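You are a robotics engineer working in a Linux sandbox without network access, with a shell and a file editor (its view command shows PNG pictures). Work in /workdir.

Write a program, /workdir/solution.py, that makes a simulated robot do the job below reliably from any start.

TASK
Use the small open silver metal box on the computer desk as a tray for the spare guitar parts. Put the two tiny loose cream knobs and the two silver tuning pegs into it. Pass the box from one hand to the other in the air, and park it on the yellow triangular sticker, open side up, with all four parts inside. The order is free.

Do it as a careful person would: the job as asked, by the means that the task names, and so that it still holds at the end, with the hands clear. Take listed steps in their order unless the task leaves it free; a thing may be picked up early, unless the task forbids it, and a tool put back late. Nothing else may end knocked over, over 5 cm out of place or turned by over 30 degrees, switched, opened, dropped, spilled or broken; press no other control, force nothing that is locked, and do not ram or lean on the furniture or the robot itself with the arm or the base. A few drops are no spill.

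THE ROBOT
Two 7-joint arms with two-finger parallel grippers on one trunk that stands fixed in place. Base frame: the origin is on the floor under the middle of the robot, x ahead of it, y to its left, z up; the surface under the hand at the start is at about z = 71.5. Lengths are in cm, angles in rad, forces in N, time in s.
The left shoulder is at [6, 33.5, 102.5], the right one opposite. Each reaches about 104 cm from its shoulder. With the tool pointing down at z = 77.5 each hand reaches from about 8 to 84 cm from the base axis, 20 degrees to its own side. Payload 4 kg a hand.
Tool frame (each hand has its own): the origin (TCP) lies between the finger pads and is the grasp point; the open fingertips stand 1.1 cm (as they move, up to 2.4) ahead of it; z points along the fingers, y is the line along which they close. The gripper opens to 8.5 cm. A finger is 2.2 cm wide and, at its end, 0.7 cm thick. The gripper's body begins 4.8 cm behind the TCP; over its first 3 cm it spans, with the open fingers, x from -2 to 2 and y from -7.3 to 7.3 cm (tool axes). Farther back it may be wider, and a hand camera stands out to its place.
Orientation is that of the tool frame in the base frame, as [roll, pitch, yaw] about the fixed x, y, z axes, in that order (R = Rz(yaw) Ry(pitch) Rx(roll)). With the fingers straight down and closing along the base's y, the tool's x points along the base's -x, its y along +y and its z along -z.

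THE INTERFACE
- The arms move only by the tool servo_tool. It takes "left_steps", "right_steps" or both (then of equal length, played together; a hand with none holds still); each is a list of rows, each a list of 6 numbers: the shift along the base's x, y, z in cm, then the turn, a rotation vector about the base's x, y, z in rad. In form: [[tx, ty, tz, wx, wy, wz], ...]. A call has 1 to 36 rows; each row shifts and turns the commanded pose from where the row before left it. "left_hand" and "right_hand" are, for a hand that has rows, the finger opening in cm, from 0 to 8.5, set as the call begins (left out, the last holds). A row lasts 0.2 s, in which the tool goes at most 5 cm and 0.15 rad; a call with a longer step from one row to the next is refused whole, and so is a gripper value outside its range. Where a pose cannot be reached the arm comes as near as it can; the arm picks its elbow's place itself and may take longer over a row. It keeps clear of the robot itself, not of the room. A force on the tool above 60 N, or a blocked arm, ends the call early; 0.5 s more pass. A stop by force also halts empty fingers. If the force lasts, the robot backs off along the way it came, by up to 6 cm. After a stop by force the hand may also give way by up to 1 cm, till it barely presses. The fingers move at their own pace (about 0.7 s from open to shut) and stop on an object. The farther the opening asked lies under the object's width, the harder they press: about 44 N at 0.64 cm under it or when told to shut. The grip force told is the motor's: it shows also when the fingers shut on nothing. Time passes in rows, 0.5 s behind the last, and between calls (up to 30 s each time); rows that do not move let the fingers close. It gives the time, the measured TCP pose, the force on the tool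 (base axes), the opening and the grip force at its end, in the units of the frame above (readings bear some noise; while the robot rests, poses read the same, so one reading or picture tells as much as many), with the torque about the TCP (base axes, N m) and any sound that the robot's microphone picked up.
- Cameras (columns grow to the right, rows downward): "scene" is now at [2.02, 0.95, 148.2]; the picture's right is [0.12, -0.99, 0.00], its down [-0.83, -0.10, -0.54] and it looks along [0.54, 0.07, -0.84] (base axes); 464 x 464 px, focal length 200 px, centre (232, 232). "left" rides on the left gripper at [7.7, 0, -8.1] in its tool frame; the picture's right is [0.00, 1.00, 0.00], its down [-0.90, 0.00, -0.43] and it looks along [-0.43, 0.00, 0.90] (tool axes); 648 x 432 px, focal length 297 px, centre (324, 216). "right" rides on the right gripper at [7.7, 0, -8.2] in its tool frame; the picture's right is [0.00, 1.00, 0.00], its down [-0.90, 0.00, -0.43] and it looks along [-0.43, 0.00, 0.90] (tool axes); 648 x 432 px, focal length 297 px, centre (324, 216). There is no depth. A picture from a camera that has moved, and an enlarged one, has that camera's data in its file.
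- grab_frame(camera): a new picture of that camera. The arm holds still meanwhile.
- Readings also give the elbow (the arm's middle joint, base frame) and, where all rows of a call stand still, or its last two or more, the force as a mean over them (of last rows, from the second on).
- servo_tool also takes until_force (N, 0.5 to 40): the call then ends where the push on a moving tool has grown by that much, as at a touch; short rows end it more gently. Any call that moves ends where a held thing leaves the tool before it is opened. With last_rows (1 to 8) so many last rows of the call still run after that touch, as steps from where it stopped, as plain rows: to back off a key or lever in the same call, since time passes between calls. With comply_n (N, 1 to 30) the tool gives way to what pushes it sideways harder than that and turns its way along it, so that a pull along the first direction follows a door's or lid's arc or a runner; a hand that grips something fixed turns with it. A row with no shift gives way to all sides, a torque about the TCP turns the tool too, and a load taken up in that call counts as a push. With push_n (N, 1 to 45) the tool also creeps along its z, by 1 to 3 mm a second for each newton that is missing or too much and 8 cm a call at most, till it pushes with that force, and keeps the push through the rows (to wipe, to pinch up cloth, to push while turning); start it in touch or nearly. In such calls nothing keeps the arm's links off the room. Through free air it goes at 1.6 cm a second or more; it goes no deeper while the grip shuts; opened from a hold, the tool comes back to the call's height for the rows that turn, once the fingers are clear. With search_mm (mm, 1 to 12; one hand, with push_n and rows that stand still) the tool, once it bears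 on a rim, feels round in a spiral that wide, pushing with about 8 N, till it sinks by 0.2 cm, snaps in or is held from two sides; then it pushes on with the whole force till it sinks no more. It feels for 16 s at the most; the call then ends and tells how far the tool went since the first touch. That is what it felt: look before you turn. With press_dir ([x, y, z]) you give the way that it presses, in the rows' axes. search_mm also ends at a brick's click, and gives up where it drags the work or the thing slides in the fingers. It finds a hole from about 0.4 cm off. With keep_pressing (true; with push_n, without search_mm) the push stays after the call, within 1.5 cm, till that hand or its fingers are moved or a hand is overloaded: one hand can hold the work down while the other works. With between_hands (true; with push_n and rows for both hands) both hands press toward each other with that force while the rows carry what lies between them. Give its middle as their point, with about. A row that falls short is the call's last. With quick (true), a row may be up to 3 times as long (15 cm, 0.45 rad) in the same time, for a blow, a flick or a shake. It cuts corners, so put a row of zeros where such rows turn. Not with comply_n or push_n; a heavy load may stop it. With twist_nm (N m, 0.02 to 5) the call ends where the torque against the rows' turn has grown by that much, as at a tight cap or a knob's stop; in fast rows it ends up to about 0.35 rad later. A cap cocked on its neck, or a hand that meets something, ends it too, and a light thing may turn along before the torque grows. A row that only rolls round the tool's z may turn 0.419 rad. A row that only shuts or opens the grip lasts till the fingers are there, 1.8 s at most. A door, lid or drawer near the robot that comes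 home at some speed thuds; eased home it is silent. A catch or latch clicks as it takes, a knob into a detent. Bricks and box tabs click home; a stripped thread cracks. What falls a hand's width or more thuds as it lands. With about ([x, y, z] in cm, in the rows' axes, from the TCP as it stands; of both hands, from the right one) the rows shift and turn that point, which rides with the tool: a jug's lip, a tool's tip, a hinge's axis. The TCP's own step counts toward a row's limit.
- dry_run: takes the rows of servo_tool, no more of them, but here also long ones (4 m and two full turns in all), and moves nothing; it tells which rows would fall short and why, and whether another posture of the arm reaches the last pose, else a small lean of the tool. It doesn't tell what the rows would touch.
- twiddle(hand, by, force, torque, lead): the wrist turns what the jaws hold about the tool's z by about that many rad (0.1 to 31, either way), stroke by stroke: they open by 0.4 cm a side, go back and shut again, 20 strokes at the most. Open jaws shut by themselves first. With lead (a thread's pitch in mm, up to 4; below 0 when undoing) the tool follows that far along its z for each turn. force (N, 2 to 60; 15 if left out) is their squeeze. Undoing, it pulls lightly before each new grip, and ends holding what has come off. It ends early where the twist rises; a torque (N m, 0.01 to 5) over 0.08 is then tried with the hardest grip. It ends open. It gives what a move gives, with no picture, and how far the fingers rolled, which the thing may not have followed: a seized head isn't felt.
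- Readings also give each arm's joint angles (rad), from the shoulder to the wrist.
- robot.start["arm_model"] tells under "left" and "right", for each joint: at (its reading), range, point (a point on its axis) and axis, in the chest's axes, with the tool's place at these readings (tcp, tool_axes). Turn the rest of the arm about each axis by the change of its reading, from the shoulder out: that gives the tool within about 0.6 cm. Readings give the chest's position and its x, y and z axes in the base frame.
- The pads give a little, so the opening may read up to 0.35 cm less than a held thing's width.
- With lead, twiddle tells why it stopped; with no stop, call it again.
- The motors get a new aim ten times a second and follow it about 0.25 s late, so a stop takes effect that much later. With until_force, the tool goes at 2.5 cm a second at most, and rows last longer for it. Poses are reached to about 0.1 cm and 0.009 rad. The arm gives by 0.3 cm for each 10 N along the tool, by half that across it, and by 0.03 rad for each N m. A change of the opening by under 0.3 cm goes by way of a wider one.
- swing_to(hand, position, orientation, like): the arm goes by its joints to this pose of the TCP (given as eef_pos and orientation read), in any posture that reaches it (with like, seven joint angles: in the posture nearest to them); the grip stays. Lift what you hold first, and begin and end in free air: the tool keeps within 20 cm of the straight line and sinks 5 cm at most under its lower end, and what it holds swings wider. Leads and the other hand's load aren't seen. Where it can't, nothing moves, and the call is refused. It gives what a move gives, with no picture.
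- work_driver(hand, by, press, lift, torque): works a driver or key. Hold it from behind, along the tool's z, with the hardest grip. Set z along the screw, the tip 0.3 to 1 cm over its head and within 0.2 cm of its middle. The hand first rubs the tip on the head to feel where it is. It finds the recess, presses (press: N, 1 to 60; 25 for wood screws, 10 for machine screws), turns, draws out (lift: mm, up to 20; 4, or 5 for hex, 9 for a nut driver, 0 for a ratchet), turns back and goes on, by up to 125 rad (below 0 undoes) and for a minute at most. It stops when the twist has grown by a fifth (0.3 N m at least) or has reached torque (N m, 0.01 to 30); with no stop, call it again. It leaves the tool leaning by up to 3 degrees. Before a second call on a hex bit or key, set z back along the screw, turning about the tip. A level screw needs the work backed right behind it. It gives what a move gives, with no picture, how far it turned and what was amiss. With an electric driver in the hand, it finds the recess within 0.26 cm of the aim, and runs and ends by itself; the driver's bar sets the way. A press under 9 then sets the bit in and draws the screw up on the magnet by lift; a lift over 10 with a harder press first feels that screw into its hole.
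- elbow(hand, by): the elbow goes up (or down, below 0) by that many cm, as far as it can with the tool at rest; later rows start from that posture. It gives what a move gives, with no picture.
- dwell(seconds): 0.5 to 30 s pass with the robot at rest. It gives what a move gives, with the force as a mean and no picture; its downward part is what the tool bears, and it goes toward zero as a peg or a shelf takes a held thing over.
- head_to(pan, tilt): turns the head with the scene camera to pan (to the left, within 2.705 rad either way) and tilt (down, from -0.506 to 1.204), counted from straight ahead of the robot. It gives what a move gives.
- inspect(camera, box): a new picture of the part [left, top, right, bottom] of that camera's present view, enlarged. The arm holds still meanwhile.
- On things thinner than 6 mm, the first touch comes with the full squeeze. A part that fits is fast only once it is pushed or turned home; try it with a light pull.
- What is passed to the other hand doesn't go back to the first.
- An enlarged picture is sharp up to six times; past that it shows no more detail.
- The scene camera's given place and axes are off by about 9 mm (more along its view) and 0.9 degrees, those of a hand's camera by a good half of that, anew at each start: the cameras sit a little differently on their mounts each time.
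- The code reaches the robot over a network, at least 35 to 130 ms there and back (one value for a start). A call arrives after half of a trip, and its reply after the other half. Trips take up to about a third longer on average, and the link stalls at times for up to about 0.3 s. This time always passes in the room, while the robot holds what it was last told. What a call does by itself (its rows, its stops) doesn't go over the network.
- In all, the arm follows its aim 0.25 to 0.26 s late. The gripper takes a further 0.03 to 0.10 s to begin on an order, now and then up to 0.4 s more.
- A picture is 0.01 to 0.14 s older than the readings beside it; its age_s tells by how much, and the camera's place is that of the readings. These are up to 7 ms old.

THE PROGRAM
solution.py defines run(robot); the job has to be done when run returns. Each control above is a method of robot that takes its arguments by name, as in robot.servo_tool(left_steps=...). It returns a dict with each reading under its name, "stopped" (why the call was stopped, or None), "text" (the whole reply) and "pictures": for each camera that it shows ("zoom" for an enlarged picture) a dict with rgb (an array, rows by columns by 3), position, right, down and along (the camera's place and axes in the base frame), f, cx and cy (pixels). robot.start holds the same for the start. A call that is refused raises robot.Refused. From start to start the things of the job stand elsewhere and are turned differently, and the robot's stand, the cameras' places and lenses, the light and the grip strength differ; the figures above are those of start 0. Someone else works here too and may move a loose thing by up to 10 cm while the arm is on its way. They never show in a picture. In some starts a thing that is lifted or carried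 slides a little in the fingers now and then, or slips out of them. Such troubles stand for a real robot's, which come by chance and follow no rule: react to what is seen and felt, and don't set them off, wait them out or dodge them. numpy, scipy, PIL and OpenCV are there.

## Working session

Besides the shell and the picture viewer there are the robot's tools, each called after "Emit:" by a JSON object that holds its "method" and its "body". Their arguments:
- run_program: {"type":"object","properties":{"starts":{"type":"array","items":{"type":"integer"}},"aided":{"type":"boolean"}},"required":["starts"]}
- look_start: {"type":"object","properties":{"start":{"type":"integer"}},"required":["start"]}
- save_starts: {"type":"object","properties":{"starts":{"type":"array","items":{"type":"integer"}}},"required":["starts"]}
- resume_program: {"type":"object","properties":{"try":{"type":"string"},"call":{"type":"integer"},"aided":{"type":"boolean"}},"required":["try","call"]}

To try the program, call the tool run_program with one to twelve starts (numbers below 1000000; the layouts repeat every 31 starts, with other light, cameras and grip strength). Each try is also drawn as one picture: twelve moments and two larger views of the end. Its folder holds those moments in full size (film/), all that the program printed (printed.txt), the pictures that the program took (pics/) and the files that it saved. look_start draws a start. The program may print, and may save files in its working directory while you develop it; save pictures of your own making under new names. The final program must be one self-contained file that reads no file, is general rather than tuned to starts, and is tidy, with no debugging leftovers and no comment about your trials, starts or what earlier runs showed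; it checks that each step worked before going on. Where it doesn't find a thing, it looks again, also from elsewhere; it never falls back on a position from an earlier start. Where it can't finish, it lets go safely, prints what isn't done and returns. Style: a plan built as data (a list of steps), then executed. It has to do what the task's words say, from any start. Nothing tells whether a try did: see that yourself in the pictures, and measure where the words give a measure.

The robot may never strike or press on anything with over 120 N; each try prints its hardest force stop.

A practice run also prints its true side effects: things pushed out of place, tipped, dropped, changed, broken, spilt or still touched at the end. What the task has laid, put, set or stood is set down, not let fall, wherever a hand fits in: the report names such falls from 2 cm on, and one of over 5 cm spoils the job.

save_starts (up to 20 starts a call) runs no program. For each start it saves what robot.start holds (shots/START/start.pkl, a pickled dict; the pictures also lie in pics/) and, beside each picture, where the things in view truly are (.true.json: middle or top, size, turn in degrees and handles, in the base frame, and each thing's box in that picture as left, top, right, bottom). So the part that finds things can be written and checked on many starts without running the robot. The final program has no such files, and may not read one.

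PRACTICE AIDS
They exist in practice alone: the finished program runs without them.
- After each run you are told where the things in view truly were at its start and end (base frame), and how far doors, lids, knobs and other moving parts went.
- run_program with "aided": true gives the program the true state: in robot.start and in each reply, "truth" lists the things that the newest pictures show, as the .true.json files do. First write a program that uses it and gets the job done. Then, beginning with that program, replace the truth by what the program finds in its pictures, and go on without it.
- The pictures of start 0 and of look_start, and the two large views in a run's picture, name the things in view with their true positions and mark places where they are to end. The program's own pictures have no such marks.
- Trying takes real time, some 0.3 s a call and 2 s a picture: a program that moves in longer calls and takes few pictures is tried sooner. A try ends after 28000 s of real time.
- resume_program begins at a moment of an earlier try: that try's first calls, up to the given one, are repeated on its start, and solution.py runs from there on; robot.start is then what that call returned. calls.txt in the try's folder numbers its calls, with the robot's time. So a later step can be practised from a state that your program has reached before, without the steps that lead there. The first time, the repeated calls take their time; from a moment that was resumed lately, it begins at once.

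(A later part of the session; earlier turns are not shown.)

```bash
cd /workdir && cat src/60_planner* src/62_views*
```

```text
# ---------------------------------------------------------------- choosing poses

STANDOFF = 8.0      # how far before a thing the hand stops for a last look
HOVER = 5.0         # how high over its place a thing is brought before it is lowered
PASS_HEIGHT = 6.0
RELEASE = 0.7       # how much the fingers open inside the box


@dataclass
class Pick:
    hand: str
    grip: Grip
    way_in: np.ndarray      # poses from the standoff to the grasp
    way_out: np.ndarray
    posture: np.ndarray


def inside(box, thing):
    x, y, z = carry(np.linalg.inv(box.frame), carry(thing.frame, (0, 0, 0.6)))
    return abs(x) < BOX_LENGTH / 2 and abs(y) < BOX_WIDTH / 2 and 0 < z < BOX_HEIGHT


class Planner:
    """Picks, from many candidates, the poses that leave the most room and that the arms can reach."""

    def __init__(self, body):
        self.body = body
        self.takes = []     # each grip of the box with its grasps, in the box's frame
        for grip, grasps in grasps_of(Thing("box", np.eye(4))):
            room = INSIDES["box"].clearance(np.array([g.tool for g in grasps]), finger_balls(grip.opening))
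            if room.max() > 0.3:
                self.takes.append((grip, list(itertools.compress(grasps, room > 0.3))))

    def clear_grasps(self, thing, scooping):
        """The grasps at which the hand touches nothing, best first. Unless it scoops, it can come straight in."""
        body = self.body
        fixed = body.furniture() + TRUNK + [s for box in body.known("box") if box is not thing for s in box.bulk()]
        furniture, itself = Obstacles(fixed), Obstacles(thing.solids())
        neighbours = body.loose(but=[thing])
        if thing.kind == "box":
            neighbours += [s for part in body.stowed(thing) for s in part.solids()]
        graze = 0.25 if thing.kind == "knob" else -0.1
        found = []
        for grip, grasps in grasps_of(thing, scooping):
            tools, costs = np.array([g.tool for g in grasps]), np.array([g.cost for g in grasps])
            kept = np.flatnonzero(np.any([arm.reaches(tools) for arm in body.arms.values()], 0))
            wide, shut = hand_balls(grip.opening), finger_balls(grip.width)
            upper, pads = wide[wide[:, 3] > 0], wide[wide[:, 3] == 0]
            lifts = np.clip(0.15 - furniture.clearance(tools[kept], np.vstack([pads, shut[shut[:, 3] == 0]])), 0, 0.25)
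            tools[kept], costs[kept] = shifted(tools[kept], lifts[:, None] * UP), costs[kept] + 6 * lifts
            checks = [(furniture, upper, (0,), 0.0, 0.8, 6)] if scooping else [
                (furniture, upper, (0, 3, 5.5, STANDOFF), 0.5, 2.0, 3), (furniture, pads, (3, 5.5, STANDOFF), 0.5, 1.5, 1)]
            checks += [(furniture, pads, (0,), 0.1, 0.2, 1), (itself, wide, (0, 1.5), 0.15, 0.4, 1),
                       (itself, finger_balls(grip.width + 0.5), (0,), 0.1, 0.2, 1)]
            if neighbours:
                checks += [(Obstacles(neighbours), wide, (0, 1, 2.5, 5), -graze, 0.8, 2),
                           (Obstacles(neighbours), shut, (0,), -graze, 0.6, 2)]
            for obstacles, balls, backs, least, wanted, weight in checks:
                room = np.min([obstacles.clearance(backed(tools[kept], back), balls) for back in backs], 0)
                costs[kept] += weight * shortfall(room, wanted)
                kept = kept[room > least]
            found += [Grasp(tools[i], grip, costs[i]) for i in kept]
        return sorted(found, key=lambda grasp: grasp.cost)[:80 if scooping else None]

    def straight_ways(self, hand, thing, grasp):
        """The way in along the fingers, and a way out: straight up where there is room, else from under things."""
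        obstacles = Obstacles(self.body.furniture() + TRUNK + self.body.loose(but=[thing]))
        balls = np.vstack([hand_balls(grasp.grip.width), Load.taken(thing, grasp.tool, grasp.grip).balls()])
        back, side = -grasp.tool[:3, 2], grasp.tool[:3, 1]
        level = unit(back * (1, 1, 0))
        options = [(UP, end) for end in (4.5 * UP, 3.5 * UP + 2 * level, 2.5 * UP + 3.5 * level, 6 * back, 9 * back)]
        options += [(back, 9 * back)] + [(0.6 * UP, 0.6 * UP + slide, 3 * UP + slide)
                                         for slide in (6 * level, 6 * side, -6 * side, 10 * level, 9 * side, -9 * side)]
        best, highest = None, -np.inf
        for number, shifts in enumerate(options):
            if 2.7 - 0.05 * number < highest:
                break
            poses = [shifted(grasp.tool, shift) for shift in shifts]
            room = obstacles.clearance(along(poses, 6), balls)
            merit = min(room[-1], 2) + min(room.min(), 0.7) - 0.05 * number
            if room[-1] > 1 and room.min() > -0.25 and merit > highest:
                best, highest = poses if number else poses[1:], merit
        return best and ([backed(grasp.tool, distance) for distance in (STANDOFF, STANDOFF / 2, 0)], best)

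    def scooping_ways(self, hand, thing, grasp):
        """A way in on which the fingers tip up as they go under something, and the same way out."""
        obstacles = Obstacles(self.body.furniture() + TRUNK + self.body.loose(but=[thing]))
        level = unit(-grasp.tool[:3, 2] * (1, 1, 0))
        side = np.cross(level, UP)
        near = shifted(grasp.tool, 1.5 * level + 0.2 * UP)
        tips = carry(near, (0, 0, tip_reach(grasp.grip.width)))
        tracks = np.array([along([near, shifted(turned(near, tips, side, turn), back * level + aside * side + up * UP)], 5)
                           for back, aside, up, turn
                           in itertools.product((2, 4, 6), (-1.5, 0, 1.5), (0.4, 1.2), (0, 6, 12, 18))])
        hand_room, wrist_room = (obstacles.clearance(tracks.reshape(-1, 4, 4), balls).reshape(-1, 5) for balls in (
            hand_balls(grasp.grip.opening, fine=False), np.array([(0, 0, -self.body.arms[hand].wrist, 6.5)])))
        best = np.argmax(3 * np.minimum(hand_room[:, 1:].min(1), 0.4) + np.minimum(hand_room[:, -1], 1.5)
                         + 0.5 * np.minimum(wrist_room.min(1), 2))
        if hand_room[best].min() < 0 or hand_room[best, -1] < 0.6:
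            return None
        return [*tracks[best, ::-2], grasp.tool], list(tracks[best, ::2])

    def pick(self, thing, hands, sequel, scooping):
        """The best pick for which `sequel(hand, load)` finds routes that go on from it, or None."""
        body, best, lowest, extras = self.body, None, np.inf, {}
        find_ways, margin = (self.scooping_ways, 0.2) if scooping else (self.straight_ways, 0.7)
        for grasp in self.clear_grasps(thing, scooping):
            if grasp.cost + 1.0 > lowest:
                break
            load = Load.taken(thing, grasp.tool, grasp.grip)
            attitude = grasp.tool[2, :3] if grasp.grip.axis is None else load.frame[:3].ravel()
            for hand in hands:
                alike = (hand, grasp.grip.width, *np.round(attitude, 1))
                if grasp.cost + extras.get(alike, 0) + 0.5 > lowest or extras.get(alike) == np.inf:
                    continue
                ways = body.arms[hand].reaches(grasp.tool) and find_ways(hand, thing, grasp)
                routes = body.routes(hand, ways[0] + ways[1][-1:], margin=margin) if ways else ()
                if not len(routes):
                    continue
                then, cost = sequel(hand, load)[:2]
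                extras[alike] = cost + (then.cost.min() if len(then) else 0)
                if len(then):
                    cost += grasp.cost + (routes.cost + 0.4 * then.costs_from(routes.last).min(1)).min()
                    if cost < lowest:
                        lowest = cost
                        best = Pick(hand, grasp.grip, *map(np.array, ways), routes.best(body.joints(hand), then))
        return best

    def park(self, hand, load):
        return self.stand(hand, load, self.body.sticker)

    def stand(self, hand, load, spot):
        """The routes, cost and tool pose for setting a load down on a spot, pointing at the right shoulder."""
        body = self.body
        bearing = heading(spot - body.arms["right"].shoulder)
        turns = np.arange(-90, 270, 10)
        axes = Rotation.align_vectors([UP], [load.up])[0].as_matrix() @ load.frame[:3, :3]
        rest = pose(-Thing(load.thing.kind, pose(axes=axes)).bottom() * UP, about_z(-heading(axes[:, 0])) @ axes)
        frames = np.array([pose(spot, about_z(bearing + turn)) @ rest for turn in turns])
        tools = frames @ np.linalg.inv(load.frame)
        around = Obstacles(body.furniture()[1:] + body.loose(but=[load.thing]))
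        load_room = around.clearance(frames, load.thing.balls())
        hand_room = np.min([around.clearance(t, hand_balls(load.grip.opening))
                            for t in (tools, backed(tools, 3), shifted(tools, HOVER * UP))], 0)
        costs = 6 * np.sin(np.radians(turns)) ** 2 + 8 * shortfall(load_room, 4) + 3 * shortfall(hand_room, 2)
        for i in np.argsort(costs):
            if load_room[i] > 0.5 and hand_room[i] > 0.4:
                routes = body.routes(hand, [shifted(tools[i], HOVER * UP), tools[i], backed(tools[i], 6)])
                if len(routes) and routes.cost.min() < 3:
                    return routes, costs[i], tools[i]
        return (), np.inf, None

    def aside(self, hand, load):
        """The same for a free place on the desk's front strip, clear of the sticker and in reach of both hands."""
        body = self.body
        places = carry(body.desk, [(x, y, 0) for x in (6, 9, 12) for y in range(-66, -8, 2)])
        room = Obstacles(body.furniture()[1:] + body.loose(but=[load.thing])).distance(places + 3 * UP)
        room = np.minimum(room, np.linalg.norm(places - body.sticker, axis=1) - 7)
        costs = 200 * shortfall(room, 8) + np.linalg.norm(places - carry(body.desk, (8, -26, 0)), axis=1)
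        options = (self.stand(hand, load, place) for place in places[np.argsort(costs)[:8]])
        return next((option for option in options if len(option[0])), ((), np.inf, None))

    def meeting(self, giver, load):
        """The giver's routes, the cost and the taker's grasp for a pass in the air over the free desk."""
        body, taker = self.body, OTHER[giver]
        box, giving = Thing("box", np.eye(4)), np.linalg.inv(load.frame)
        hand = Obstacles([s for back in (0, 3, 6) for s in hand_solids(backed(giving, back), load.grip.opening)])
        takes = []
        for grip, grasps in self.takes:
            tools = np.array([g.tool for g in grasps])
            room = np.min([hand.clearance(backed(tools, back), hand_balls(grip.opening)) for back in (0, 3)], 0)
            takes += [Grasp(g.tool, grip, g.cost + 5 * shortfall(r, 3.5)) for g, r in zip(grasps, room) if r > 1.2]
        sites = [(x, y, turn) for x in (7, 10) for y in (-10, -16, -22) for turn in range(0, 360, 15)]
        boxes = body.desk @ np.array([pose((x, y, PASS_HEIGHT), about_z(turn)) for x, y, turn in sites])
        around = Obstacles(body.furniture() + TRUNK + body.loose(but=[load.thing]))

        def room_for(tools, opening):
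            balls = hand_balls(opening, fine=False)
            return np.min([around.clearance(backed(tools, back), balls) for back in (0, STANDOFF)], 0)

        def strain(arm, tools):
            line = tools[:, :3, 3] - arm.wrist * tools[:, :3, 2] - arm.shoulder
            return (np.where(arm.reaches(tools), 0, np.inf) + ((np.linalg.norm(line, axis=1) - 52) / 18) ** 2
                    - 1.5 * (unit(line) * tools[:, :3, 2]).sum(1))

        room = np.minimum(room_for(boxes @ giving, load.grip.opening), around.clearance(boxes, box.balls()))
        site_costs = np.where(room > 2.5, strain(body.arms[giver], boxes @ giving), np.inf)
        for take in sorted(takes, key=lambda grasp: grasp.cost)[:8]:
            taken = Load(load.thing, np.linalg.inv(take.tool), take.tool[2, :3], take.grip, take.grip.width)
            parking, park_cost, _ = self.park(taker, taken)
            if not len(parking):
                continue
            tools = boxes @ take.tool
            costs = np.where(room_for(tools, take.grip.opening) > 2.5,
                             site_costs + strain(body.arms[taker], tools), np.inf)
            for i in np.argsort(costs)[:min(4, np.isfinite(costs).sum())]:
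                gives = body.routes(giver, [boxes[i] @ giving, backed(boxes[i] @ giving, STANDOFF)],
                                    hand_solids(tools[i], take.grip.opening))
                if not len(gives):
                    continue
                arm = body.arms[giver].solids(gives.first[np.argmin(gives.cost)], load.grip.width)
                takings = body.routes(taker, [backed(tools[i], STANDOFF), tools[i]], arm)
                if len(takings):
                    cost = take.cost + park_cost + (takings.cost + 0.4 * parking.costs_from(takings.last).min(1)).min()
                    return gives, cost, take
        return (), np.inf, None

    def drop(self, hand, load):
        """The routes, cost and tool pose for setting a part down in the box: on its floor, else on what it holds."""
        box, = self.body.known("box")
        contents = self.body.stowed(box)
        for avoided, tipping, extra in ((contents, (0, 30), 0), (contents, (30, 80), 0), ([], (0, 30), 30)):
            routes, cost, tool = self.drop_between(hand, load, box, avoided, tipping)
            if len(routes):
                break
        return routes, cost + extra, tool

    def drop_between(self, hand, load, box, contents, tipping):
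        """Knobs are packed towards the far end of the box and pegs towards the near one."""
        body, arm = self.body, self.body.arms[hand]
        held, fingers = load.balls(), finger_balls(load.width + RELEASE)
        natural = np.degrees(np.arccos(np.clip(-load.up[2], -1, 1)))
        outward = np.sign(box.frame[:3, 0] @ (box.place - body.arms["right"].shoulder))
        end = outward if load.thing.kind == "knob" else -outward
        spots = np.array([(x, y, FLOOR + 0.1) for x in np.arange(-4.5, 4.6, 0.3) for y in (-1.2, -0.5, 0, 0.5, 1.2)])
        tools, costs = [], []
        for azimuth, tilt, flipped in itertools.product(range(0, 360, 15), {round(natural), 0, 15, 28, 40}, (0, 1)):
            axes = aim(azimuth, tilt, flipped)
            points = held[:, :3] @ axes.T
            low, high = (points - held[:, 3:]).min(0), (points + held[:, 3:]).max(0)
            origin = -(low + high) / 2
            origin[2] = -min(low[2], (fingers[:, :3] @ axes.T)[:, 2].min() - 0.1)
            tipped = np.degrees(np.arccos(np.clip(axes[2] @ load.up, -1, 1)))
            if tipping[0] <= tipped < tipping[1] and tilt < 60 and arm.reaches(box.frame @ pose(origin + HOVER * UP, axes)):
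                tools.append(box.frame @ shifted(np.tile(pose(origin, axes), (len(spots), 1, 1)), spots))
                costs.append((tipped / 15) ** 2 + 0.5 * (4 - end * spots[:, 0] + (high[0] - low[0]) / 2))
        if not tools:
            return (), np.inf, None
        tools, costs = np.concatenate(tools), np.concatenate(costs)
        near = [s for thing in contents for s in thing.solids()] + [s.within(box.frame) for s in box_walls(2.5)]
        shadows = Obstacles([Solid(s.frame, (*s.half[:2], 9), s.pad, s.round) if lean(s.frame) < 10 else s
                             for s in near])
        room = shadows.clearance(tools, held)
        fits = room > 0.3
        falls = np.array([0, 0.6, 1.1])
        tools = np.concatenate([shifted(tools[fits], fall * UP) for fall in falls])
        costs = ((costs + 6 * shortfall(room, 0.9))[fits] + 1.5 * falls[:, None]).ravel()
        balls, pads = np.vstack([HAND_BODY, fingers]), fingers[fingers[:, 3] == 0]
        walls, around = Obstacles(near), Obstacles(body.furniture()[1:] + body.loose(but=[load.thing, box]) + box.solids())
        order, best, failed = np.argsort(costs), ((), np.inf, None), set()
        for chunk in np.array_split(order, len(order) // 400 + 1):
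            if not len(chunk) or costs[chunk[0]] > best[1]:
                break
            chunk = chunk[walls.clearance(tools[chunk], pads[::4]) > 0.2]
            room = np.minimum(walls.clearance(tools[chunk], pads), around.clearance(tools[chunk], balls))
            chunk, room = chunk[room > 0.2], room[room > 0.2]
            for cost, i in sorted(zip(costs[chunk] + 3 * shortfall(room, 0.7), chunk)):
                way, track = tools[i][:3, :3].tobytes(), along([tools[i], shifted(tools[i], HOVER * UP)], 6)
                if cost < best[1] and way not in failed and around.clearance(track, balls).min() > 0.2:
                    routes = body.routes(hand, [track[-1], tools[i]])
                    if len(routes) and routes.cost.min() < 4:
                        best = routes, cost, tools[i]
                    else:
                        failed.add(way)
        return best


# ---------------------------------------------------------------- pictures

CAMERA = pose((7.7, 0, -8.1), np.array([(0, 1, 0), (-0.903, 0, -0.43), (-0.43, 0, 0.903)]).T)


def blurred(image, sigma):
    return cv2.GaussianBlur(image, (0, 0), sigma)


def plane_grid(frame, xs, ys, z, step):
    """Points of a level plane, as rows of equal x in a frame."""
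    x, y = np.meshgrid(np.arange(*xs, step), np.arange(*ys, step), indexing="ij")
    return carry(frame, np.dstack([x, y, np.full_like(x, z)]))


class View:
    """A picture with its camera's pose, which can be corrected for the way the camera sits on its mount."""

    def __init__(self, rgb, focal, centre, frame, hand=None, screens=None):
        self.rgb, self.focal, self.centre, self.hand, self.screens = rgb, focal, centre, hand, screens
        self.told = self.frame = frame
        self.wood = 0.9
        self.mask = np.ones(rgb.shape[:2], np.float32)

    @classmethod
    def of(cls, picture, hand, screens):
        frame = pose(picture["position"], np.column_stack([picture[key] for key in ("right", "down", "along")]))
        return cls(picture["rgb"], picture["f"], np.array([picture["cx"], picture["cy"]]) - 0.5, frame, hand, screens)

    @property
    def eye(self):
        return self.frame[:3, 3]

    def mount(self, error):
        self.frame = self.told @ pose(error[:3], Rotation.from_rotvec(error[3:6]).as_matrix())
        return self

    def without(self, things):
        """This view with things that are known already masked out."""
        view = copy.copy(self)
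        view.mask = self.mask.copy()
        for thing in things:
            for cloud, radius in CLOUDS[thing.kind]:
                if self.frames(carry(thing.frame, cloud), -2000).all():
                    hull = cv2.convexHull(np.int32(self.project(carry(thing.frame, cloud))))
                    cv2.fillConvexPoly(view.mask, hull, 0)
                    cv2.polylines(view.mask, [hull], True, 0, int(2 * (radius + 0.15) * self.scale(thing.place)) + 1)
        return view

    def project(self, points):
        local = (points - self.eye) @ self.frame[:3, :3]
        return local[..., :2] / np.maximum(local[..., 2:], 1e-3) * self.focal + self.centre

    def on_plane(self, pixels, z):
        flat = (pixels - self.centre) / self.focal
        rays = np.concatenate([flat, np.ones_like(flat[..., :1])], -1) @ self.frame[:3, :3].T
        return self.eye + rays * (z - self.eye[2]) / rays[..., 2:]

    def scale(self, point):
        """Pixels for a cm at a point."""
        return self.focal / max((point - self.eye) @ self.frame[:3, 2], 1)

    def frames(self, points, border=3):
        pixels = self.project(points)
        return ((pixels > border) & (pixels < np.array(self.rgb.shape[1::-1]) - border)).all(-1)

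    def shows(self, points):
        """Which points lie in the picture with nothing known in front of them."""
        shown = self.frames(points)
        if self.screens and shown.any():
            shown[shown] = ~self.screens.hide(points[shown], self.eye)
        return shown

    def sample(self, image, points):
        """The values of an image of this view at a table of points."""
        pixels = np.clip(self.project(points), -1e4, 1e4).astype(np.float32)
        return cv2.remap(image, pixels, None, cv2.INTER_LINEAR, borderMode=cv2.BORDER_REPLICATE)

    def logs(self, sigma):
        """The smoothed logarithms of the colours, in which shade is only an offset."""
        return np.log(blurred(self.rgb.astype(np.float32), sigma) + 10)

    def warmth(self, sigma=0.6):
        logs = self.logs(sigma)
        return logs[..., 0] - logs[..., 2]

    def paleness(self):
        """1 on metal and on cream, 0 on wood, in its shade too, and on black."""
        light = blurred(self.rgb[..., 1].astype(np.float32), 0.6)
        return np.clip((self.wood - 0.06 - self.warmth()) / 0.4, 0, 1) * np.clip((light - 25) / 35, 0, 1)


def texture_matches(views, grid, reach):
    """Rows of two views' numbers and the pixels where they show the same patch of a plane."""
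    textures, shown, half, matches = [], [], 14, []
    for view in views:
        flat = view.sample(view.logs(0.5).mean(2), grid)
        textures.append(blurred(flat, 1) - blurred(flat, 4))
        shown.append(ndimage.minimum_filter(view.shows(grid[::7, ::7]), 5))
    far = half + reach
    for (a, b), i, j in itertools.product(itertools.combinations(range(len(views)), 2),
                                          range(far, grid.shape[0] - far, 14), range(far, grid.shape[1] - far, 14)):
        patch = textures[a][i - half:i + half + 1, j - half:j + half + 1]
        if shown[a][i // 7, j // 7] and shown[b][i // 7, j // 7] and 0.005 < patch.std() < 0.06:
            fit = cv2.matchTemplate(textures[b][i - far:i + far + 1, j - far:j + far + 1], patch, cv2.TM_CCOEFF_NORMED)
            u, v = np.unravel_index(fit.argmax(), fit.shape)
            if fit[u, v] > 0.7 and 0 < min(u, v) and max(u, v) < 2 * reach:
                sides = np.array([fit[u - 1:u + 2:2, v], fit[u, v - 1:v + 2:2]])
                bends = 2 * fit[u, v] - sides.sum(1)
                if bends.min() > 0.02:
                    shift = np.array([u, v]) - reach + (sides[:, 1] - sides[:, 0]) / (2 * bends)
                    there = grid[i, j] + shift @ (np.array([grid[1, 0], grid[0, 1]]) - grid[0, 0])
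                    matches.append((a, b, *views[a].project(grid[i, j]), *views[b].project(there)))
    return np.array(matches).reshape(-1, 6)


def calibrate(views, desk):
    """The error of a camera's mount (shift, turn) and the desk's height, from the wood's grain in several views."""
    found = np.r_[np.zeros(6), desk[2, 3]]
    for reach in (20, 6):
        grid = plane_grid(desk, (-5, 20), (-90, 2), found[6] - desk[2, 3], 0.12)
        matches = texture_matches([view.mount(found) for view in views], grid, reach)
        if len(matches) < 40:
            raise Trouble("too little of the desk was seen to set the camera")

        def misfit(values):
            gaps = np.zeros((len(matches), 3))
            for number, view in enumerate(views):
                first, second = matches[:, 0] == number, matches[:, 1] == number
                gaps[first] += view.mount(values).on_plane(matches[first, 2:4], values[6])
                gaps[second] -= view.on_plane(matches[second, 4:6], values[6])
            height = np.full(len(matches) // 2, (values[6] - desk[2, 3]) / 0.1)
            return np.r_[gaps[:, :2].ravel() / 0.05, height, values[:3], values[3:6] / 0.02]

        for tolerance in (5, 1):
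            found = least_squares(misfit, found, loss="cauchy", f_scale=tolerance, x_scale=[1] * 3 + [0.02] * 3 + [1]).x
    for view in views:
        view.mount(found)
    return found[:6], found[6]
```

```bash
cd /workdir && cat src/63_fit* src/64_find*
```

```text
# ---------------------------------------------------------------- fitting outlines to pictures

def box_rim(z, corner=0.6):
    return np.array([(*(np.sign(way) * (BOX_LENGTH / 2 - corner, BOX_WIDTH / 2 - corner) + corner * way), z)
                     for way in ring(20) @ about_z(9)[:2, :2]])


# Each kind's outline is that of convex clouds of points, swollen by a radius.
CLOUDS = {kind: [(outline_points(solid), solid.pad) for solid in solids] for kind, solids in SHAPES.items()}
CLOUDS["box"] = [(box_rim(BOX_HEIGHT - 0.05), 0), (np.vstack([box_rim(0.2), box_rim(BOX_HEIGHT - 0.05)]), 0)]
INSIDES = {kind: Obstacles(solids) for kind, solids in SHAPES.items()}


def contour(thing, eye, step):
    """Points along the outlines of a thing that an eye sees, and their outward normals, in the thing's frame."""
    eye = carry(np.linalg.inv(thing.frame), eye)
    along = unit(UP - eye)
    right = unit(np.cross(along, (0.31, 0.53, 0.79)))
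    across = np.array([right, np.cross(along, right)])
    points, normals = [], []
    for cloud, radius in CLOUDS[thing.kind]:
        if radius:
            cloud = (cloud[:, None] + radius * ring(12) @ across).reshape(-1, 3)
        flat = (cloud - eye) @ across.T / ((cloud - eye) @ along)[:, None] * np.linalg.norm(eye)
        hull = cv2.convexHull(flat.astype(np.float32), returnPoints=False)[:, 0]
        hull = np.r_[hull, hull[0]]
        marks = np.r_[0, np.cumsum(np.linalg.norm(np.diff(flat[hull], axis=0), axis=1))]
        even = np.arange(step / 2, marks[-1], step)
        points.append(np.column_stack([np.interp(even, marks, column) for column in cloud[hull].T]))
        normals.append(unit(np.cross(np.diff(cloud[hull], axis=0)[np.searchsorted(marks, even) - 1], points[-1] - eye)))
    points, normals = np.vstack(points), np.vstack(normals)
    sight = points[:, None] + np.array([0.1, 0.35, 0.7, 1.1, 1.6])[:, None] * unit(eye - points)[:, None]
    seen = INSIDES[thing.kind].distance(sight).min(1) > -0.1
    return points[seen], normals[seen]


class Window(View):
    """The surroundings of a place in a view, with the slope of paleness and the direction of edges at one blur."""

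    def __init__(self, view, place, radius, blur):
        pixel, along = blur / 1.5, unit(place - view.eye)
        right = unit(np.cross(view.frame[:3, 1], along))
        down = np.cross(along, right)
        steps = np.arange(-radius, radius, pixel)
        points = place + steps[:, None] * right + steps[:, None, None] * down
        rgb = view.sample(blurred(view.rgb.astype(np.float32), max(0.4 * pixel * view.scale(place), 0.3)), points)
        super().__init__(rgb, np.linalg.norm(place - view.eye) / pixel, np.full(2, radius / pixel),
                         pose(view.eye, np.column_stack([right, down, along])))
        self.wood, self.blur = view.wood, blur
        few = cv2.resize(points, (22, 22))
        self.clear = cv2.resize(np.float32(view.shows(few + 2.5 * unit(view.eye - few))), rgb.shape[:2])
        self.clear *= view.sample(view.mask, points)
        fall_y, fall_x = np.gradient(-3.8 * blurred(self.paleness(), 1.5))
        dy, dx = np.gradient(self.logs(0.7), axis=(0, 1))
        energy = blurred((dx * dx + dy * dy).mean(2), 1) + 0.04 ** 2
        ways = [blurred(part.mean(2), 1) / energy for part in (dx * dx - dy * dy, 2 * dx * dy)]
        self.features = np.dstack([fall_x, fall_y, *[blurred(way, 0.8) for way in ways]]).astype(np.float32)

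    def votes(self, thing, frames):
        """The support that this window gives to each of some frames near the thing's, and how much of it shows."""
        points, normals = contour(thing, self.eye, max(1.5 * self.blur, 0.3 if thing.kind == "box" else 0.12))
        at = carry(thing.frame, points)
        x, y = unit(self.project(carry(thing.frame, points + 0.01 * normals)) - self.project(at)).T
        clear = (self.sample(self.clear, at[None])[0] > 0.9) & self.frames(at, 1)
        weights = np.column_stack([x, y, x * x - y * y, 2 * x * y]) * clear[:, None] / len(points)
        return np.einsum("fpc,pc->f", self.sample(self.features, carry(frames, points)), weights), clear.mean()


def support(windows, thing, frames, enough):
    """How well each frame agrees with the pictures: about 0 by chance and 1 for a sharp, pale outline.

    It is less where the shares of the outline that show add up to less than `enough`.
    """
    votes, shares = zip(*[window.votes(thing, frames) for window in windows])
    return np.sum(votes, 0) / max(sum(shares), enough)


def nudges(frame, shifts, turns, axes=np.eye(3)[:2], spin=UP, pivot=None):
    """The frames got by each pair of shifts along two axes and each turn (degrees) about a third."""
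    pivot = frame[:3, 3] if pivot is None else pivot
    moves = np.array(list(itertools.product(shifts, repeat=2))) @ axes
    return np.concatenate([shifted(np.tile(turned(frame, pivot, spin, turn), (len(moves), 1, 1)), moves)
                           for turn in turns])


RADIUS = {"box": 7.2, "peg": 2.7, "knob": 1.4}
BLURS = {"box": (0.5, 0.22, 0.1), "peg": (0.25, 0.12, 0.06), "knob": (0.2, 0.1, 0.05)}


def fit(views, kind, seeds, reach, **freedom):
    """The thing that agrees best with the views, within `reach` of one of the seed frames, and its support."""
    middle, enough = np.mean([carry(seed, UP) for seed in seeds], 0), 0.45 * min(len(views), 2)
    views = [view for view in views if view.frames(middle, -0.6 * RADIUS[kind] * view.scale(middle))]
    ranked = [(0.0, seed) for seed in seeds]
    for level, blur in enumerate(BLURS[kind]):
        windows = [Window(view, middle, RADIUS[kind] + reach + 1, blur) for view in views]
        windows = [window for window in windows if window.clear.mean() > 0.15]
        if not windows:
            return Thing(kind, seeds[0]), 0.0
        turn = np.degrees(blur / RADIUS[kind])
        grids = [(np.arange(-reach, reach + 0.01, blur), [0])] if level == 0 else []
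        grids += [(size * blur * np.arange(-2, 3), size * turn * np.arange(-2, 3)) for size in (0.7, 0.25)[:level + 1]]
        for shifts, turns in grids:
            frames = [nudges(frame, shifts, turns, **freedom) for _, frame in ranked]
            scores = [support(windows, Thing(kind, frame), near, enough) for (_, frame), near in zip(ranked, frames)]
            ranked = sorted(((score.max(), near[score.argmax()]) for score, near in zip(scores, frames)),
                            key=lambda entry: -entry[0])[:(10, 3, 1)[level]]
    return Thing(kind, ranked[0][1]), ranked[0][0]


# How a thing can come to rest, as turns about its x and y in degrees. The first is upright.
RESTS = {"box": [(0, 0)], "knob": [(0, 0), (180, 0), (99, 0)],
         "peg": [(0, 0), (90, 0), (-90, 0), (113, 0), (-113, 0), (180, 24)]}


def resting(kind, place, rests):
    """Seed frames for a thing that rests at a place with any heading."""
    seeds = []
    for rest in rests:
        axes = Rotation.from_euler("xy", rest, degrees=True).as_matrix()
        lying = pose(-(axes @ UP) * (1, 1, 0) - Thing(kind, pose(axes=axes)).bottom() * UP, axes)
        headings = [0] if kind == "knob" and abs(axes[2, 2]) > 0.9 else range(0, 180 if kind == "box" else 360, 15)
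        seeds += [pose(place, about_z(angle)) @ lying for angle in headings]
    return seeds


# ---------------------------------------------------------------- finding the desk, the sticker and pale things

def straight_edge(a, b, z=0.0):
    """Points along an edge of the furniture and the way to its brighter side, which is on the left."""
    a, b = np.array([*a, z], float), np.array([*b, z], float)
    points = np.linspace(a, b, int(np.linalg.norm(b - a)))
    return np.stack([points, np.tile(np.cross(UP, unit(b - a)), (len(points), 1))], 1)


def round_edge(x, y, radius, z):
    ways = np.column_stack([ring(60), np.zeros(60)])
    return np.stack([(x, y, z) + radius * ways, ways], 1)


DESK_EDGES = np.concatenate([
    straight_edge((-0.2, -2), (-0.2, 2 - DESK_WIDTH)), straight_edge((35, 0), (2, 0)),
    straight_edge((2, -DESK_WIDTH), (18, -DESK_WIDTH)), round_edge(*STAND_FOOT[:2], STAND_FOOT[2] + 0.1, 0.6),
    straight_edge((18.3, -55), (16.8, -12), 0.6), straight_edge((19, -10.7), (31, -10.4), 0.6),     # keyboard
    straight_edge((32, -56.3), (22, -56.3), RISER_TOP)])
DESK_MIDDLE = (8, -45, 0)
WIDE_SEARCH = (30, 1.0, [0])        # reach, step, turns in degrees
ROUGH_SEARCH = (3.5, 0.5, np.arange(-4, 4.1))
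FINE_SEARCH = (0.7, 0.1, np.arange(-0.8, 0.81, 0.2))


def locate_desk(views, desk, reach, step, turns):
    """The desk frame near the given one with the clearest steps in brightness at its edges, and their mean."""
    desks = nudges(desk, np.arange(-reach, reach + 1e-6, step), turns, pivot=carry(desk, DESK_MIDDLE))
    points, ways = DESK_EDGES.transpose(1, 0, 2)
    spread, total, count = max(step, 0.2), 0, 1
    for view in views:
        light = view.logs(max(0.5 * spread * view.scale(carry(desk, DESK_MIDDLE)), 0.4))[..., 0]
        shown = view.shows(carry(desk, points + 1.5 * ways + UP)) if view.screens else view.frames(carry(desks, points))
        bright, dark = (view.sample(light, carry(desks, points + side * spread * ways)) for side in (1, -1))
        total += (np.tanh((bright - dark) / 0.6) * shown).sum(1)
        count += shown.sum(-1)
    return desks[total.argmax()], total.max() / np.max(count)


def mosaic(views, images, grid):
    """The mean of the views' images on a grid of points, with near views counting more; NaN where none shows."""
    total = weight = 0
    for view, image in zip(views, images):
        shown = np.kron(view.shows(grid[1::3, 1::3]), np.ones((3, 3)))
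        share = cv2.resize(shown, grid.shape[1::-1]) * view.sample(view.mask, grid) * view.frames(grid)
        share /= np.linalg.norm(grid - view.eye, axis=-1)
        total, weight = total + share * view.sample(image, grid), weight + share
    return np.where(weight > 0, total / np.maximum(weight, 1e-9), np.nan)


def locate_sticker(views, desk):
    """The middle of the yellow triangle, or None."""
    step = 0.15
    grid = plane_grid(desk, (-3, 36), (-DESK_WIDTH, 3), 0.1, step)
    yellow = mosaic(views, [view.logs(0.7) @ np.float32((0, 1, -1)) for view in views], grid)
    blobs, _ = cv2.findContours(np.uint8(yellow > np.nanmedian(yellow) + 0.45), cv2.RETR_EXTERNAL, cv2.CHAIN_APPROX_NONE)
    for blob in sorted(blobs, key=cv2.contourArea, reverse=True)[:5]:
        area, corners = cv2.minEnclosingTriangle(np.float32(blob))
        if 25 < area * step ** 2 < 70 and cv2.contourArea(blob) > 0.6 * area:
            column, row = corners.mean(0)[0]
            return grid[0, 0] + step * desk[:3, :2] @ (row, column)
    return None


# For each kind: the size and the height of its pale spot, the least paleness, and how far back on the desk it is sought.
SPOTS = {"box": (2.2, 2.0, 0.3, 30), "peg": (0.7, 0.8, 0.12, 27), "knob": (0.45, 0.8, 0.15, 42)}
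SPOT_ERRORS = {"box": 2.0, "peg": 1.5, "knob": 1.0}     # how far its middle may be from the spot
SPOT_STEP = 0.25
GROUND = ground(plane_grid(pose(), (0, 42), (-DESK_WIDTH, 0), 0, SPOT_STEP))
FREE_GROUND = Obstacles(FURNITURE).distance(GROUND + 0.8 * UP) > 0.45
# The keyboard's back and the stack beside the desk are pale themselves.
FREE_GROUND &= (GROUND[..., 2] > 5) | (GROUND[..., 1] > -87) & ((GROUND[..., 0] < 31.5) | (GROUND[..., 2] < 0.1))


def footings(desk, spot):
    """A spot at the height of each surface that lies right round it."""
    local = carry(np.linalg.inv(desk), spot)
    heights = np.sort(ground(local + ring(8) @ np.eye(3)[:2])[:, 2])
    levels = np.split(heights, np.flatnonzero(np.diff(heights) > 0.3) + 1)
    return [spot + (level.mean() - local[2]) * UP for level in levels]


def pale_spots(views, desk, kind):
    """Places on the furniture where something pale of about a kind's size lies, the palest first."""
    blur, height, least, depth = SPOTS[kind]
    grid = carry(desk, GROUND)
    pale = mosaic(views, [view.paleness() for view in views], grid + height * UP)
    pale = np.nan_to_num(pale)
    zone = FREE_GROUND & (GROUND[..., 0] < depth)
    pale = blurred(pale * zone, blur / SPOT_STEP) - 0.7 * blurred(pale, 3 * blur / SPOT_STEP)
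    peaks = (pale == ndimage.maximum_filter(pale, int(4 * blur / SPOT_STEP))) & (pale > least)
    return grid[peaks][np.argsort(-pale[peaks])]
```

```bash
cd /workdir && cat src/65_look*
```

```text
# ---------------------------------------------------------------- looking

# Looks: the hand, the target (desk frame), the azimuth and tilt of the fingers, and the camera's distance.
STRIP_LOOKS = [
    ("left", (9, -14, 0), 0, -15, 30), ("left", (8, -18, 0), 45, 5, 26),
    ("left", (8, -32, 0), -10, 25, 28), ("left", (8, -25, 0), -50, 5, 26),
    ("right", (8, -62, 0), 0, 0, 34), ("right", (8, -55, 0), 45, 10, 28),
    ("right", (8, -44, 0), 0, 25, 28), ("right", (8, -50, 0), -40, 5, 26),
]
RISER_LOOKS = [("right", (28, -68, 9), 0, 10, 24), ("right", (29, -73, 10), -30, 15, 22)]
WIDE_LOOKS = [
    ("right", (24, -45, 3), 0, 5, 32), ("right", (10, -75, 0), 0, 20, 28), ("right", (18, -68, 0), -10, 40, 26),
    ("left", (24, -24, 3), 0, 0, 32), ("left", (22, -6, 0), 0, 0, 28), ("left", (9, -38, 0), -30, 30, 24),
]
OVERVIEWS = [(114, 0.0, 1.0), (120, 0.3, 0.85), (126, -0.3, 0.85)]      # height of the hands, pan and tilt of the head

# The support from the pictures that a thing needs ...
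SURE = {"box": 0.8, "knob": 0.9, "peg": 0.48}       # to be taken as found where it was not expected
LIKELY = {"box": 0.6, "knob": 0.62, "peg": 0.33}    # to be worth a closer look
KEPT = {"box": 0.45, "knob": 0.42, "peg": 0.27}     # to count as still there
SEEN_INSIDE = 0.3                                   # against the box's metal
SEEN_HELD = 0.8                                     # as the box in a hand


def viewpoint(body, hand, target, azimuth, tilt, distance):
    """A posture that points the hand's camera at a target with nothing between, about as wished."""
    leans = [change for change in (0, -12, 12, -25, 25, 38) if tilt + change <= 40]
    options = list(itertools.product((0, -15, 15, -30, 30, -50, 50, -75, 75), leans, (0, 4, 9, 16)))
    costs = np.array([abs(a) / 15 + abs(t) / 12 + d / 5 for a, t, d in options])
    tools = []
    for a, t, d in options:
        axes = aim(azimuth + a, tilt + t)
        tools.append(pose(target - axes @ (CAMERA[:3, 3] + (distance + d) * CAMERA[:3, 2]), axes))
    tools, obstacles = np.array(tools), body.obstacles(hand)
    eyes = carry(tools, [CAMERA[:3, 3]])
    sight = Obstacles(body.furniture()[1:]).distance(eyes + np.linspace(0, 0.85, 20)[:, None] * (target - eyes))
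    costs += 8 * shortfall(np.maximum(sight.min(1), -0.5), 2.0)
    balls = body.balls(hand) if body.loads[hand] else hand_balls(8.5, fine=False)
    usable = (obstacles.clearance(tools, balls) > 2) & body.arms[hand].reaches(tools)
    for i in np.argsort(costs):
        routes = body.routes(hand, [tools[i]], body.other_arm(hand)) if usable[i] else ()
        if len(routes) and routes.cost.min() < 3:
            return routes.best(body.joints(hand))
    return None


class Eyes:
    """Takes pictures, and keeps what the body knows of the desk and the things true to them."""

    def __init__(self, body):
        self.body = body
        self.mounts = dict.fromkeys(HANDS, np.zeros(6))
        self.woods = dict.fromkeys(HANDS, 0.9)
        self.latest = {}        # each hand's last whole picture

    # Pictures.

    def screens(self):
        body = self.body
        hands = [s for hand in HANDS for s in hand_solids(body.tool(hand), body.opening(hand))]
        return None if body.desk is None else Obstacles([s.within(body.desk) for s in FURNITURE[1:]] + hands)

    def snap(self, hand, target=None, radius=None):
        """A picture of a hand's camera; an enlarged one where a target is given."""
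        body = self.body
        body.held()
        if target is None:
            picture = self.latest[hand] = body.call("grab_frame", camera=hand)["pictures"][hand]
        else:
            whole = View.of(self.latest[hand], hand, None)
            whole.told = body.tool(hand) @ CAMERA
            size = np.array(whole.mount(self.mounts[hand]).rgb.shape[1::-1])
            half = size / size[1] * np.clip(radius * whole.scale(target), size[1] / 10, size[1] / 2)
            middle = np.clip(whole.project(target), half, size - half)
            box = np.r_[middle - half, middle + half].round().astype(int).tolist()
            picture = body.call("inspect", camera=hand, box=box)["pictures"]["zoom"]
        view = View.of(picture, hand, self.screens()).mount(self.mounts[hand])
        view.wood = self.woods[hand]
        return view

    def look(self, hand, target, azimuth, tilt, distance):
        """Goes to look at a place in the desk frame, with the given hand or else the other one, an empty one first.

        Gives a list of the one view, or of none if it can't be had.
        """
        body = self.body
        for hand in sorted((hand, OTHER[hand]), key=lambda either: bool(body.loads[either])):
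            body.rest(OTHER[hand])
            posture = viewpoint(body, hand, carry(body.desk, target), azimuth, tilt, distance)
            if posture is not None:
                body.travel(hand, posture)
                if not body.loads[hand]:
                    body.fingers(hand, 8.5)
                return [self.snap(hand).without(body.held())]
        return []

    def look_from(self, looks):
        return [view for look in looks for view in self.look(*look)]

    def looks_at(self, place, distance, spread=30):
        """Two looks at a place from different sides, by the hand that is nearer."""
        target = carry(np.linalg.inv(self.body.desk), place)
        target = ground([np.clip(target, (4, -80, 0), (32, -4, 0))])[0]
        hand = "left" if target[1] > -32 else "right"
        return [(hand, target, spread, 0, distance), (hand, target, -spread, 10, distance)]

    def others(self, thing):
        return [other for other in self.body.things if other is not thing]

    # The desk.

    def find_desk(self):
        body = self.body
        views = [View.of(picture, camera, None) for camera, picture in body.robot.start["pictures"].items()]
        for height, pan, tilt in OVERVIEWS:
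            for hand in HANDS:
                body.line(hand, shifted(body.tool(hand), max(height - body.tool(hand)[2, 3], 0) * UP), step=3)
            body.call("head_to", pan=pan, tilt=tilt)
            views += [View.of(body.call("grab_frame", camera="scene")["pictures"]["scene"], "scene", None)]
            views += [self.snap(hand) for hand in HANDS]
            desk, _ = locate_desk(views, pose((45, 45, DESK_HEIGHT)), *WIDE_SEARCH)
            desk, clearness = locate_desk([view for view in views if view.hand in HANDS], desk, *ROUGH_SEARCH)
            if clearness > 0.35:
                body.desk, body.doubt = desk, 1.5
                for view in views[-2:]:
                    view.screens = self.screens()
                return views[-2:]
        raise Trouble("the desk was not found")

    def survey(self):
        """Finds the desk, sets both hand cameras on its grain, and finds the sticker and the things."""
        body = self.body
        views = self.find_desk() if body.desk is None else []
        views += self.look_from(STRIP_LOOKS)
        heights = []
        for hand in HANDS:
            own = [view for view in views if view.hand == hand]
            self.mounts[hand], height = calibrate(own, body.desk)
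            heights.append(height)
            grid = plane_grid(body.desk, (1, 16), (-70, -1), 0, 1.0)
            self.woods[hand] = float(np.nanmedian(mosaic(own, [view.warmth() for view in own], grid)))
            for view in own:
                view.wood = self.woods[hand]
        desk = shifted(body.desk, (np.mean(heights) - body.desk[2, 3]) * UP)
        for search in (ROUGH_SEARCH, FINE_SEARCH):
            desk, clearness = locate_desk(views, desk, *search)
        if clearness < 0.35:
            raise Trouble("the desk's edges are not where they seemed to be")
        body.desk, body.doubt, body.things = desk, 0.0, []
        riser = self.look_from(RISER_LOOKS)
        for kind, seen in (("box", views), ("knob", riser), ("knob", riser), ("peg", views), ("peg", views)):
            spots = [spot for spot in self.spots(kind, seen) if kind == "knob" or spot[2] < desk[2, 3] + 0.5]
            score, thing = self.pick_out(kind, seen, spots, RESTS[kind][:1])
            if score > LIKELY[kind]:
                body.things.append(thing)
        looks = iter(WIDE_LOOKS)
        while (sticker := locate_sticker([view.without(body.things) for view in views], desk)) is None:
            look = next(looks, None)
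            if look is None:
                raise Trouble("the sticker was not found")
            views += self.look(*look)
        body.sticker = sticker

    # The things.

    def spots(self, kind, views, around=None, reach=np.inf):
        """The pale spots in the views, within reach of a place, that are not things known already."""
        spots = pale_spots([view.without(self.body.things) for view in views], self.body.desk, kind) if views else ()
        return [spot for spot in spots if around is None or np.linalg.norm((spot - around)[:2]) < reach]

    def pick_out(self, kind, views, spots, rests, zoom=False):
        """The support for the likeliest new thing at one of the first few spots, and that thing.

        With `zoom` the camera of the last view also takes an enlarged picture of each spot.
        """
        body, found = self.body, [(0, None)]
        views = [view.without(body.things) for view in views]
        for spot in spots[:5]:
            seen = list(views)
            if zoom and kind != "box" and views[-1].shows(np.array([spot + UP]))[0]:
                seen.append(self.snap(views[-1].hand, spot + UP, 4).without(body.things))
            thing, score = max((fit(seen, kind, resting(kind, place, rests), SPOT_ERRORS[kind])
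                                for place in footings(body.desk, spot)), key=lambda entry: entry[1])
            thing.views = seen
            doubts = sum(np.linalg.norm(thing.place - missed.place) < 1 for missed in body.missing(kind))
            found.append((score * 0.93 ** doubts, thing))
            if found[-1][0] > SURE[kind]:
                break
        return max(found, key=lambda entry: entry[0])

    def pick_out_near(self, kind, views, place, reach):
        """The same for a thing that lies anyhow within reach of a place. A likely one is looked at from nearer."""
        score, thing = self.pick_out(kind, views, self.spots(kind, views, place, reach), RESTS[kind], zoom=True)
        if LIKELY[kind] < score < SURE[kind]:
            middle = carry(thing.frame, UP)
            spot = middle + (thing.bottom() - middle[2]) * UP
            nearer = self.look_from(self.looks_at(spot, 26 if kind == "box" else 20, spread=50))
            if len(nearer) == 2:
                spots = [spot, *self.spots(kind, nearer, spot, RADIUS[kind] + 1)]
                return self.pick_out(kind, nearer, spots, RESTS[kind], zoom=True)
        return score, thing

    def pick_out_inside(self, kind, box):
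        """Looks into the box for a part that has fallen in, and tells whether there is one."""
        body = self.body
        views = [self.snap(view.hand, box.place + UP, 7).without(self.others(box) + body.stowed(box))
                 for look in self.looks_at(box.place, 22) for view in self.look(*look)]
        found = [fit(views, kind, resting(kind, carry(box.frame, (x, y, FLOOR)), RESTS[kind]), 1.3)
                 for x in (-3.8, -1.3, 1.3, 3.8) for y in (-1.1, 1.1)]
        part, score = max(found, key=lambda entry: entry[1] * inside(box, entry[0]))
        if score < SEEN_INSIDE or not inside(box, part):
            return False
        body.things.append(part)
        body.stow(part, box)
        return True

    def search(self, kind):
        """Looks for a missing thing round its last places, then all over the desk. Gives None if it lies in the box."""
        body, missed = self.body, self.body.missing(kind)[:2]
        looks = STRIP_LOOKS[4:] + RISER_LOOKS + WIDE_LOOKS + STRIP_LOOKS[:4]
        rounds = [(looks[i:i + 2], carry(body.desk, looks[i][1]), np.inf) for i in range(0, len(looks), 2)]
        if missed:
            rounds.sort(key=lambda entry: np.linalg.norm(entry[1] - missed[0].place))
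            rounds = [(self.looks_at(thing.place, 30), thing.place, STRAY + 2) for thing in missed] + rounds
        for hand in HANDS:
            body.rise(hand, 10)
        found = []
        for number, (pair, place, reach) in enumerate(rounds):
            found.append(self.pick_out_near(kind, self.look_from(pair), place, reach))
            if found[-1][0] > SURE[kind]:
                break
            for box in body.known("box") if missed and number == len(missed) - 1 else ():
                if np.linalg.norm((missed[0].place - box.place)[:2]) < STRAY and self.pick_out_inside(kind, box):
                    return None
        score, thing = max(found, key=lambda entry: entry[0])
        if score < LIKELY[kind]:
            raise Trouble(f"the {kind} was not found")
        if kind == "box" and missed and thing.frame[:3, 0] @ missed[0].frame[:3, 0] < 0:
            thing.frame = thing.frame @ pose(axes=about_z(180))
        body.things.append(thing)
        return thing

    def find(self, kind):
        """The box, or the next part of a kind to be taken; None if that turns out to lie in the box."""
        thing = max(self.body.known(kind), key=lambda thing: thing.place[1], default=None)
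        return thing if thing and (thing.views or self.confirm(thing)) else self.search(kind)

    def check(self, hand, thing):
        """Tells whether a thing is still there, and corrects its place or counts it as lost; None if it is hidden."""
        body, kind = self.body, thing.kind
        view = self.snap(hand) if kind == "box" else self.snap(hand, carry(thing.frame, UP), 4)
        view = view.without([other for other in self.others(thing) if kind != "box" or not inside(thing, other)])
        if Window(view, carry(thing.frame, UP), RADIUS[kind] + 2, BLURS[kind][-1]).votes(thing, thing.frame[None])[1] < 0.3:
            return None
        seeds = nudges(thing.frame, [0], (0, -8, 8), pivot=carry(thing.frame, UP))
        seen, score = fit([view], kind, list(seeds), 1.2)
        if score < KEPT[kind]:
            body.lose(thing)
            return False
        unmoved = np.linalg.norm(carry(seen.frame, UP) - carry(thing.frame, UP)) < 0.7
        thing.views = (thing.views[-8:] if unmoved else []) + [view]
        thing.frame = fit(thing.views, kind, [seen.frame], 0.3)[0].frame
        return True

    def confirm(self, thing, hand=None):
        """Checks a thing from where a hand is; if that shows too little, from other places."""
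        there = self.check(hand, thing) if hand else None
        for look in reversed(self.looks_at(thing.place, 28 if thing.kind == "box" else 22)):
            for view in self.look(*look) if there is None else ():
                there = self.check(view.hand, thing)
        return there is not False

    def check_box_in(self, holder):
        """Corrects the box's place between the pads, where it may have slid or turned, by the other hand's camera."""
        load, tool = self.body.loads[holder], self.body.tool(holder)
        freedom = {"axes": tool[:3, [0, 2]].T, "spin": tool[:3, 1], "pivot": carry(tool, (0, 0, tip_reach(load.width) - 1))}
        seeds = nudges(tool @ load.frame, [0], range(-28, 29, 7), **freedom)
        seen, score = fit([self.snap(OTHER[holder])], "box", list(seeds), 2.5, **freedom)
        if score > SEEN_HELD:
            load.frame = np.linalg.inv(tool) @ seen.frame
            load.up = load.frame[:3, 2]

    def check_stowed(self, hand, part, box):
        """Looks whether a part lies where it was let go, and keeps the view if it shows that."""
        view = self.snap(hand, carry(part.frame, UP), 4).without(self.body.stowed(box))
        part.views = [view] if fit([view], part.kind, [part.frame], 0.3)[1] > SEEN_INSIDE else []
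```

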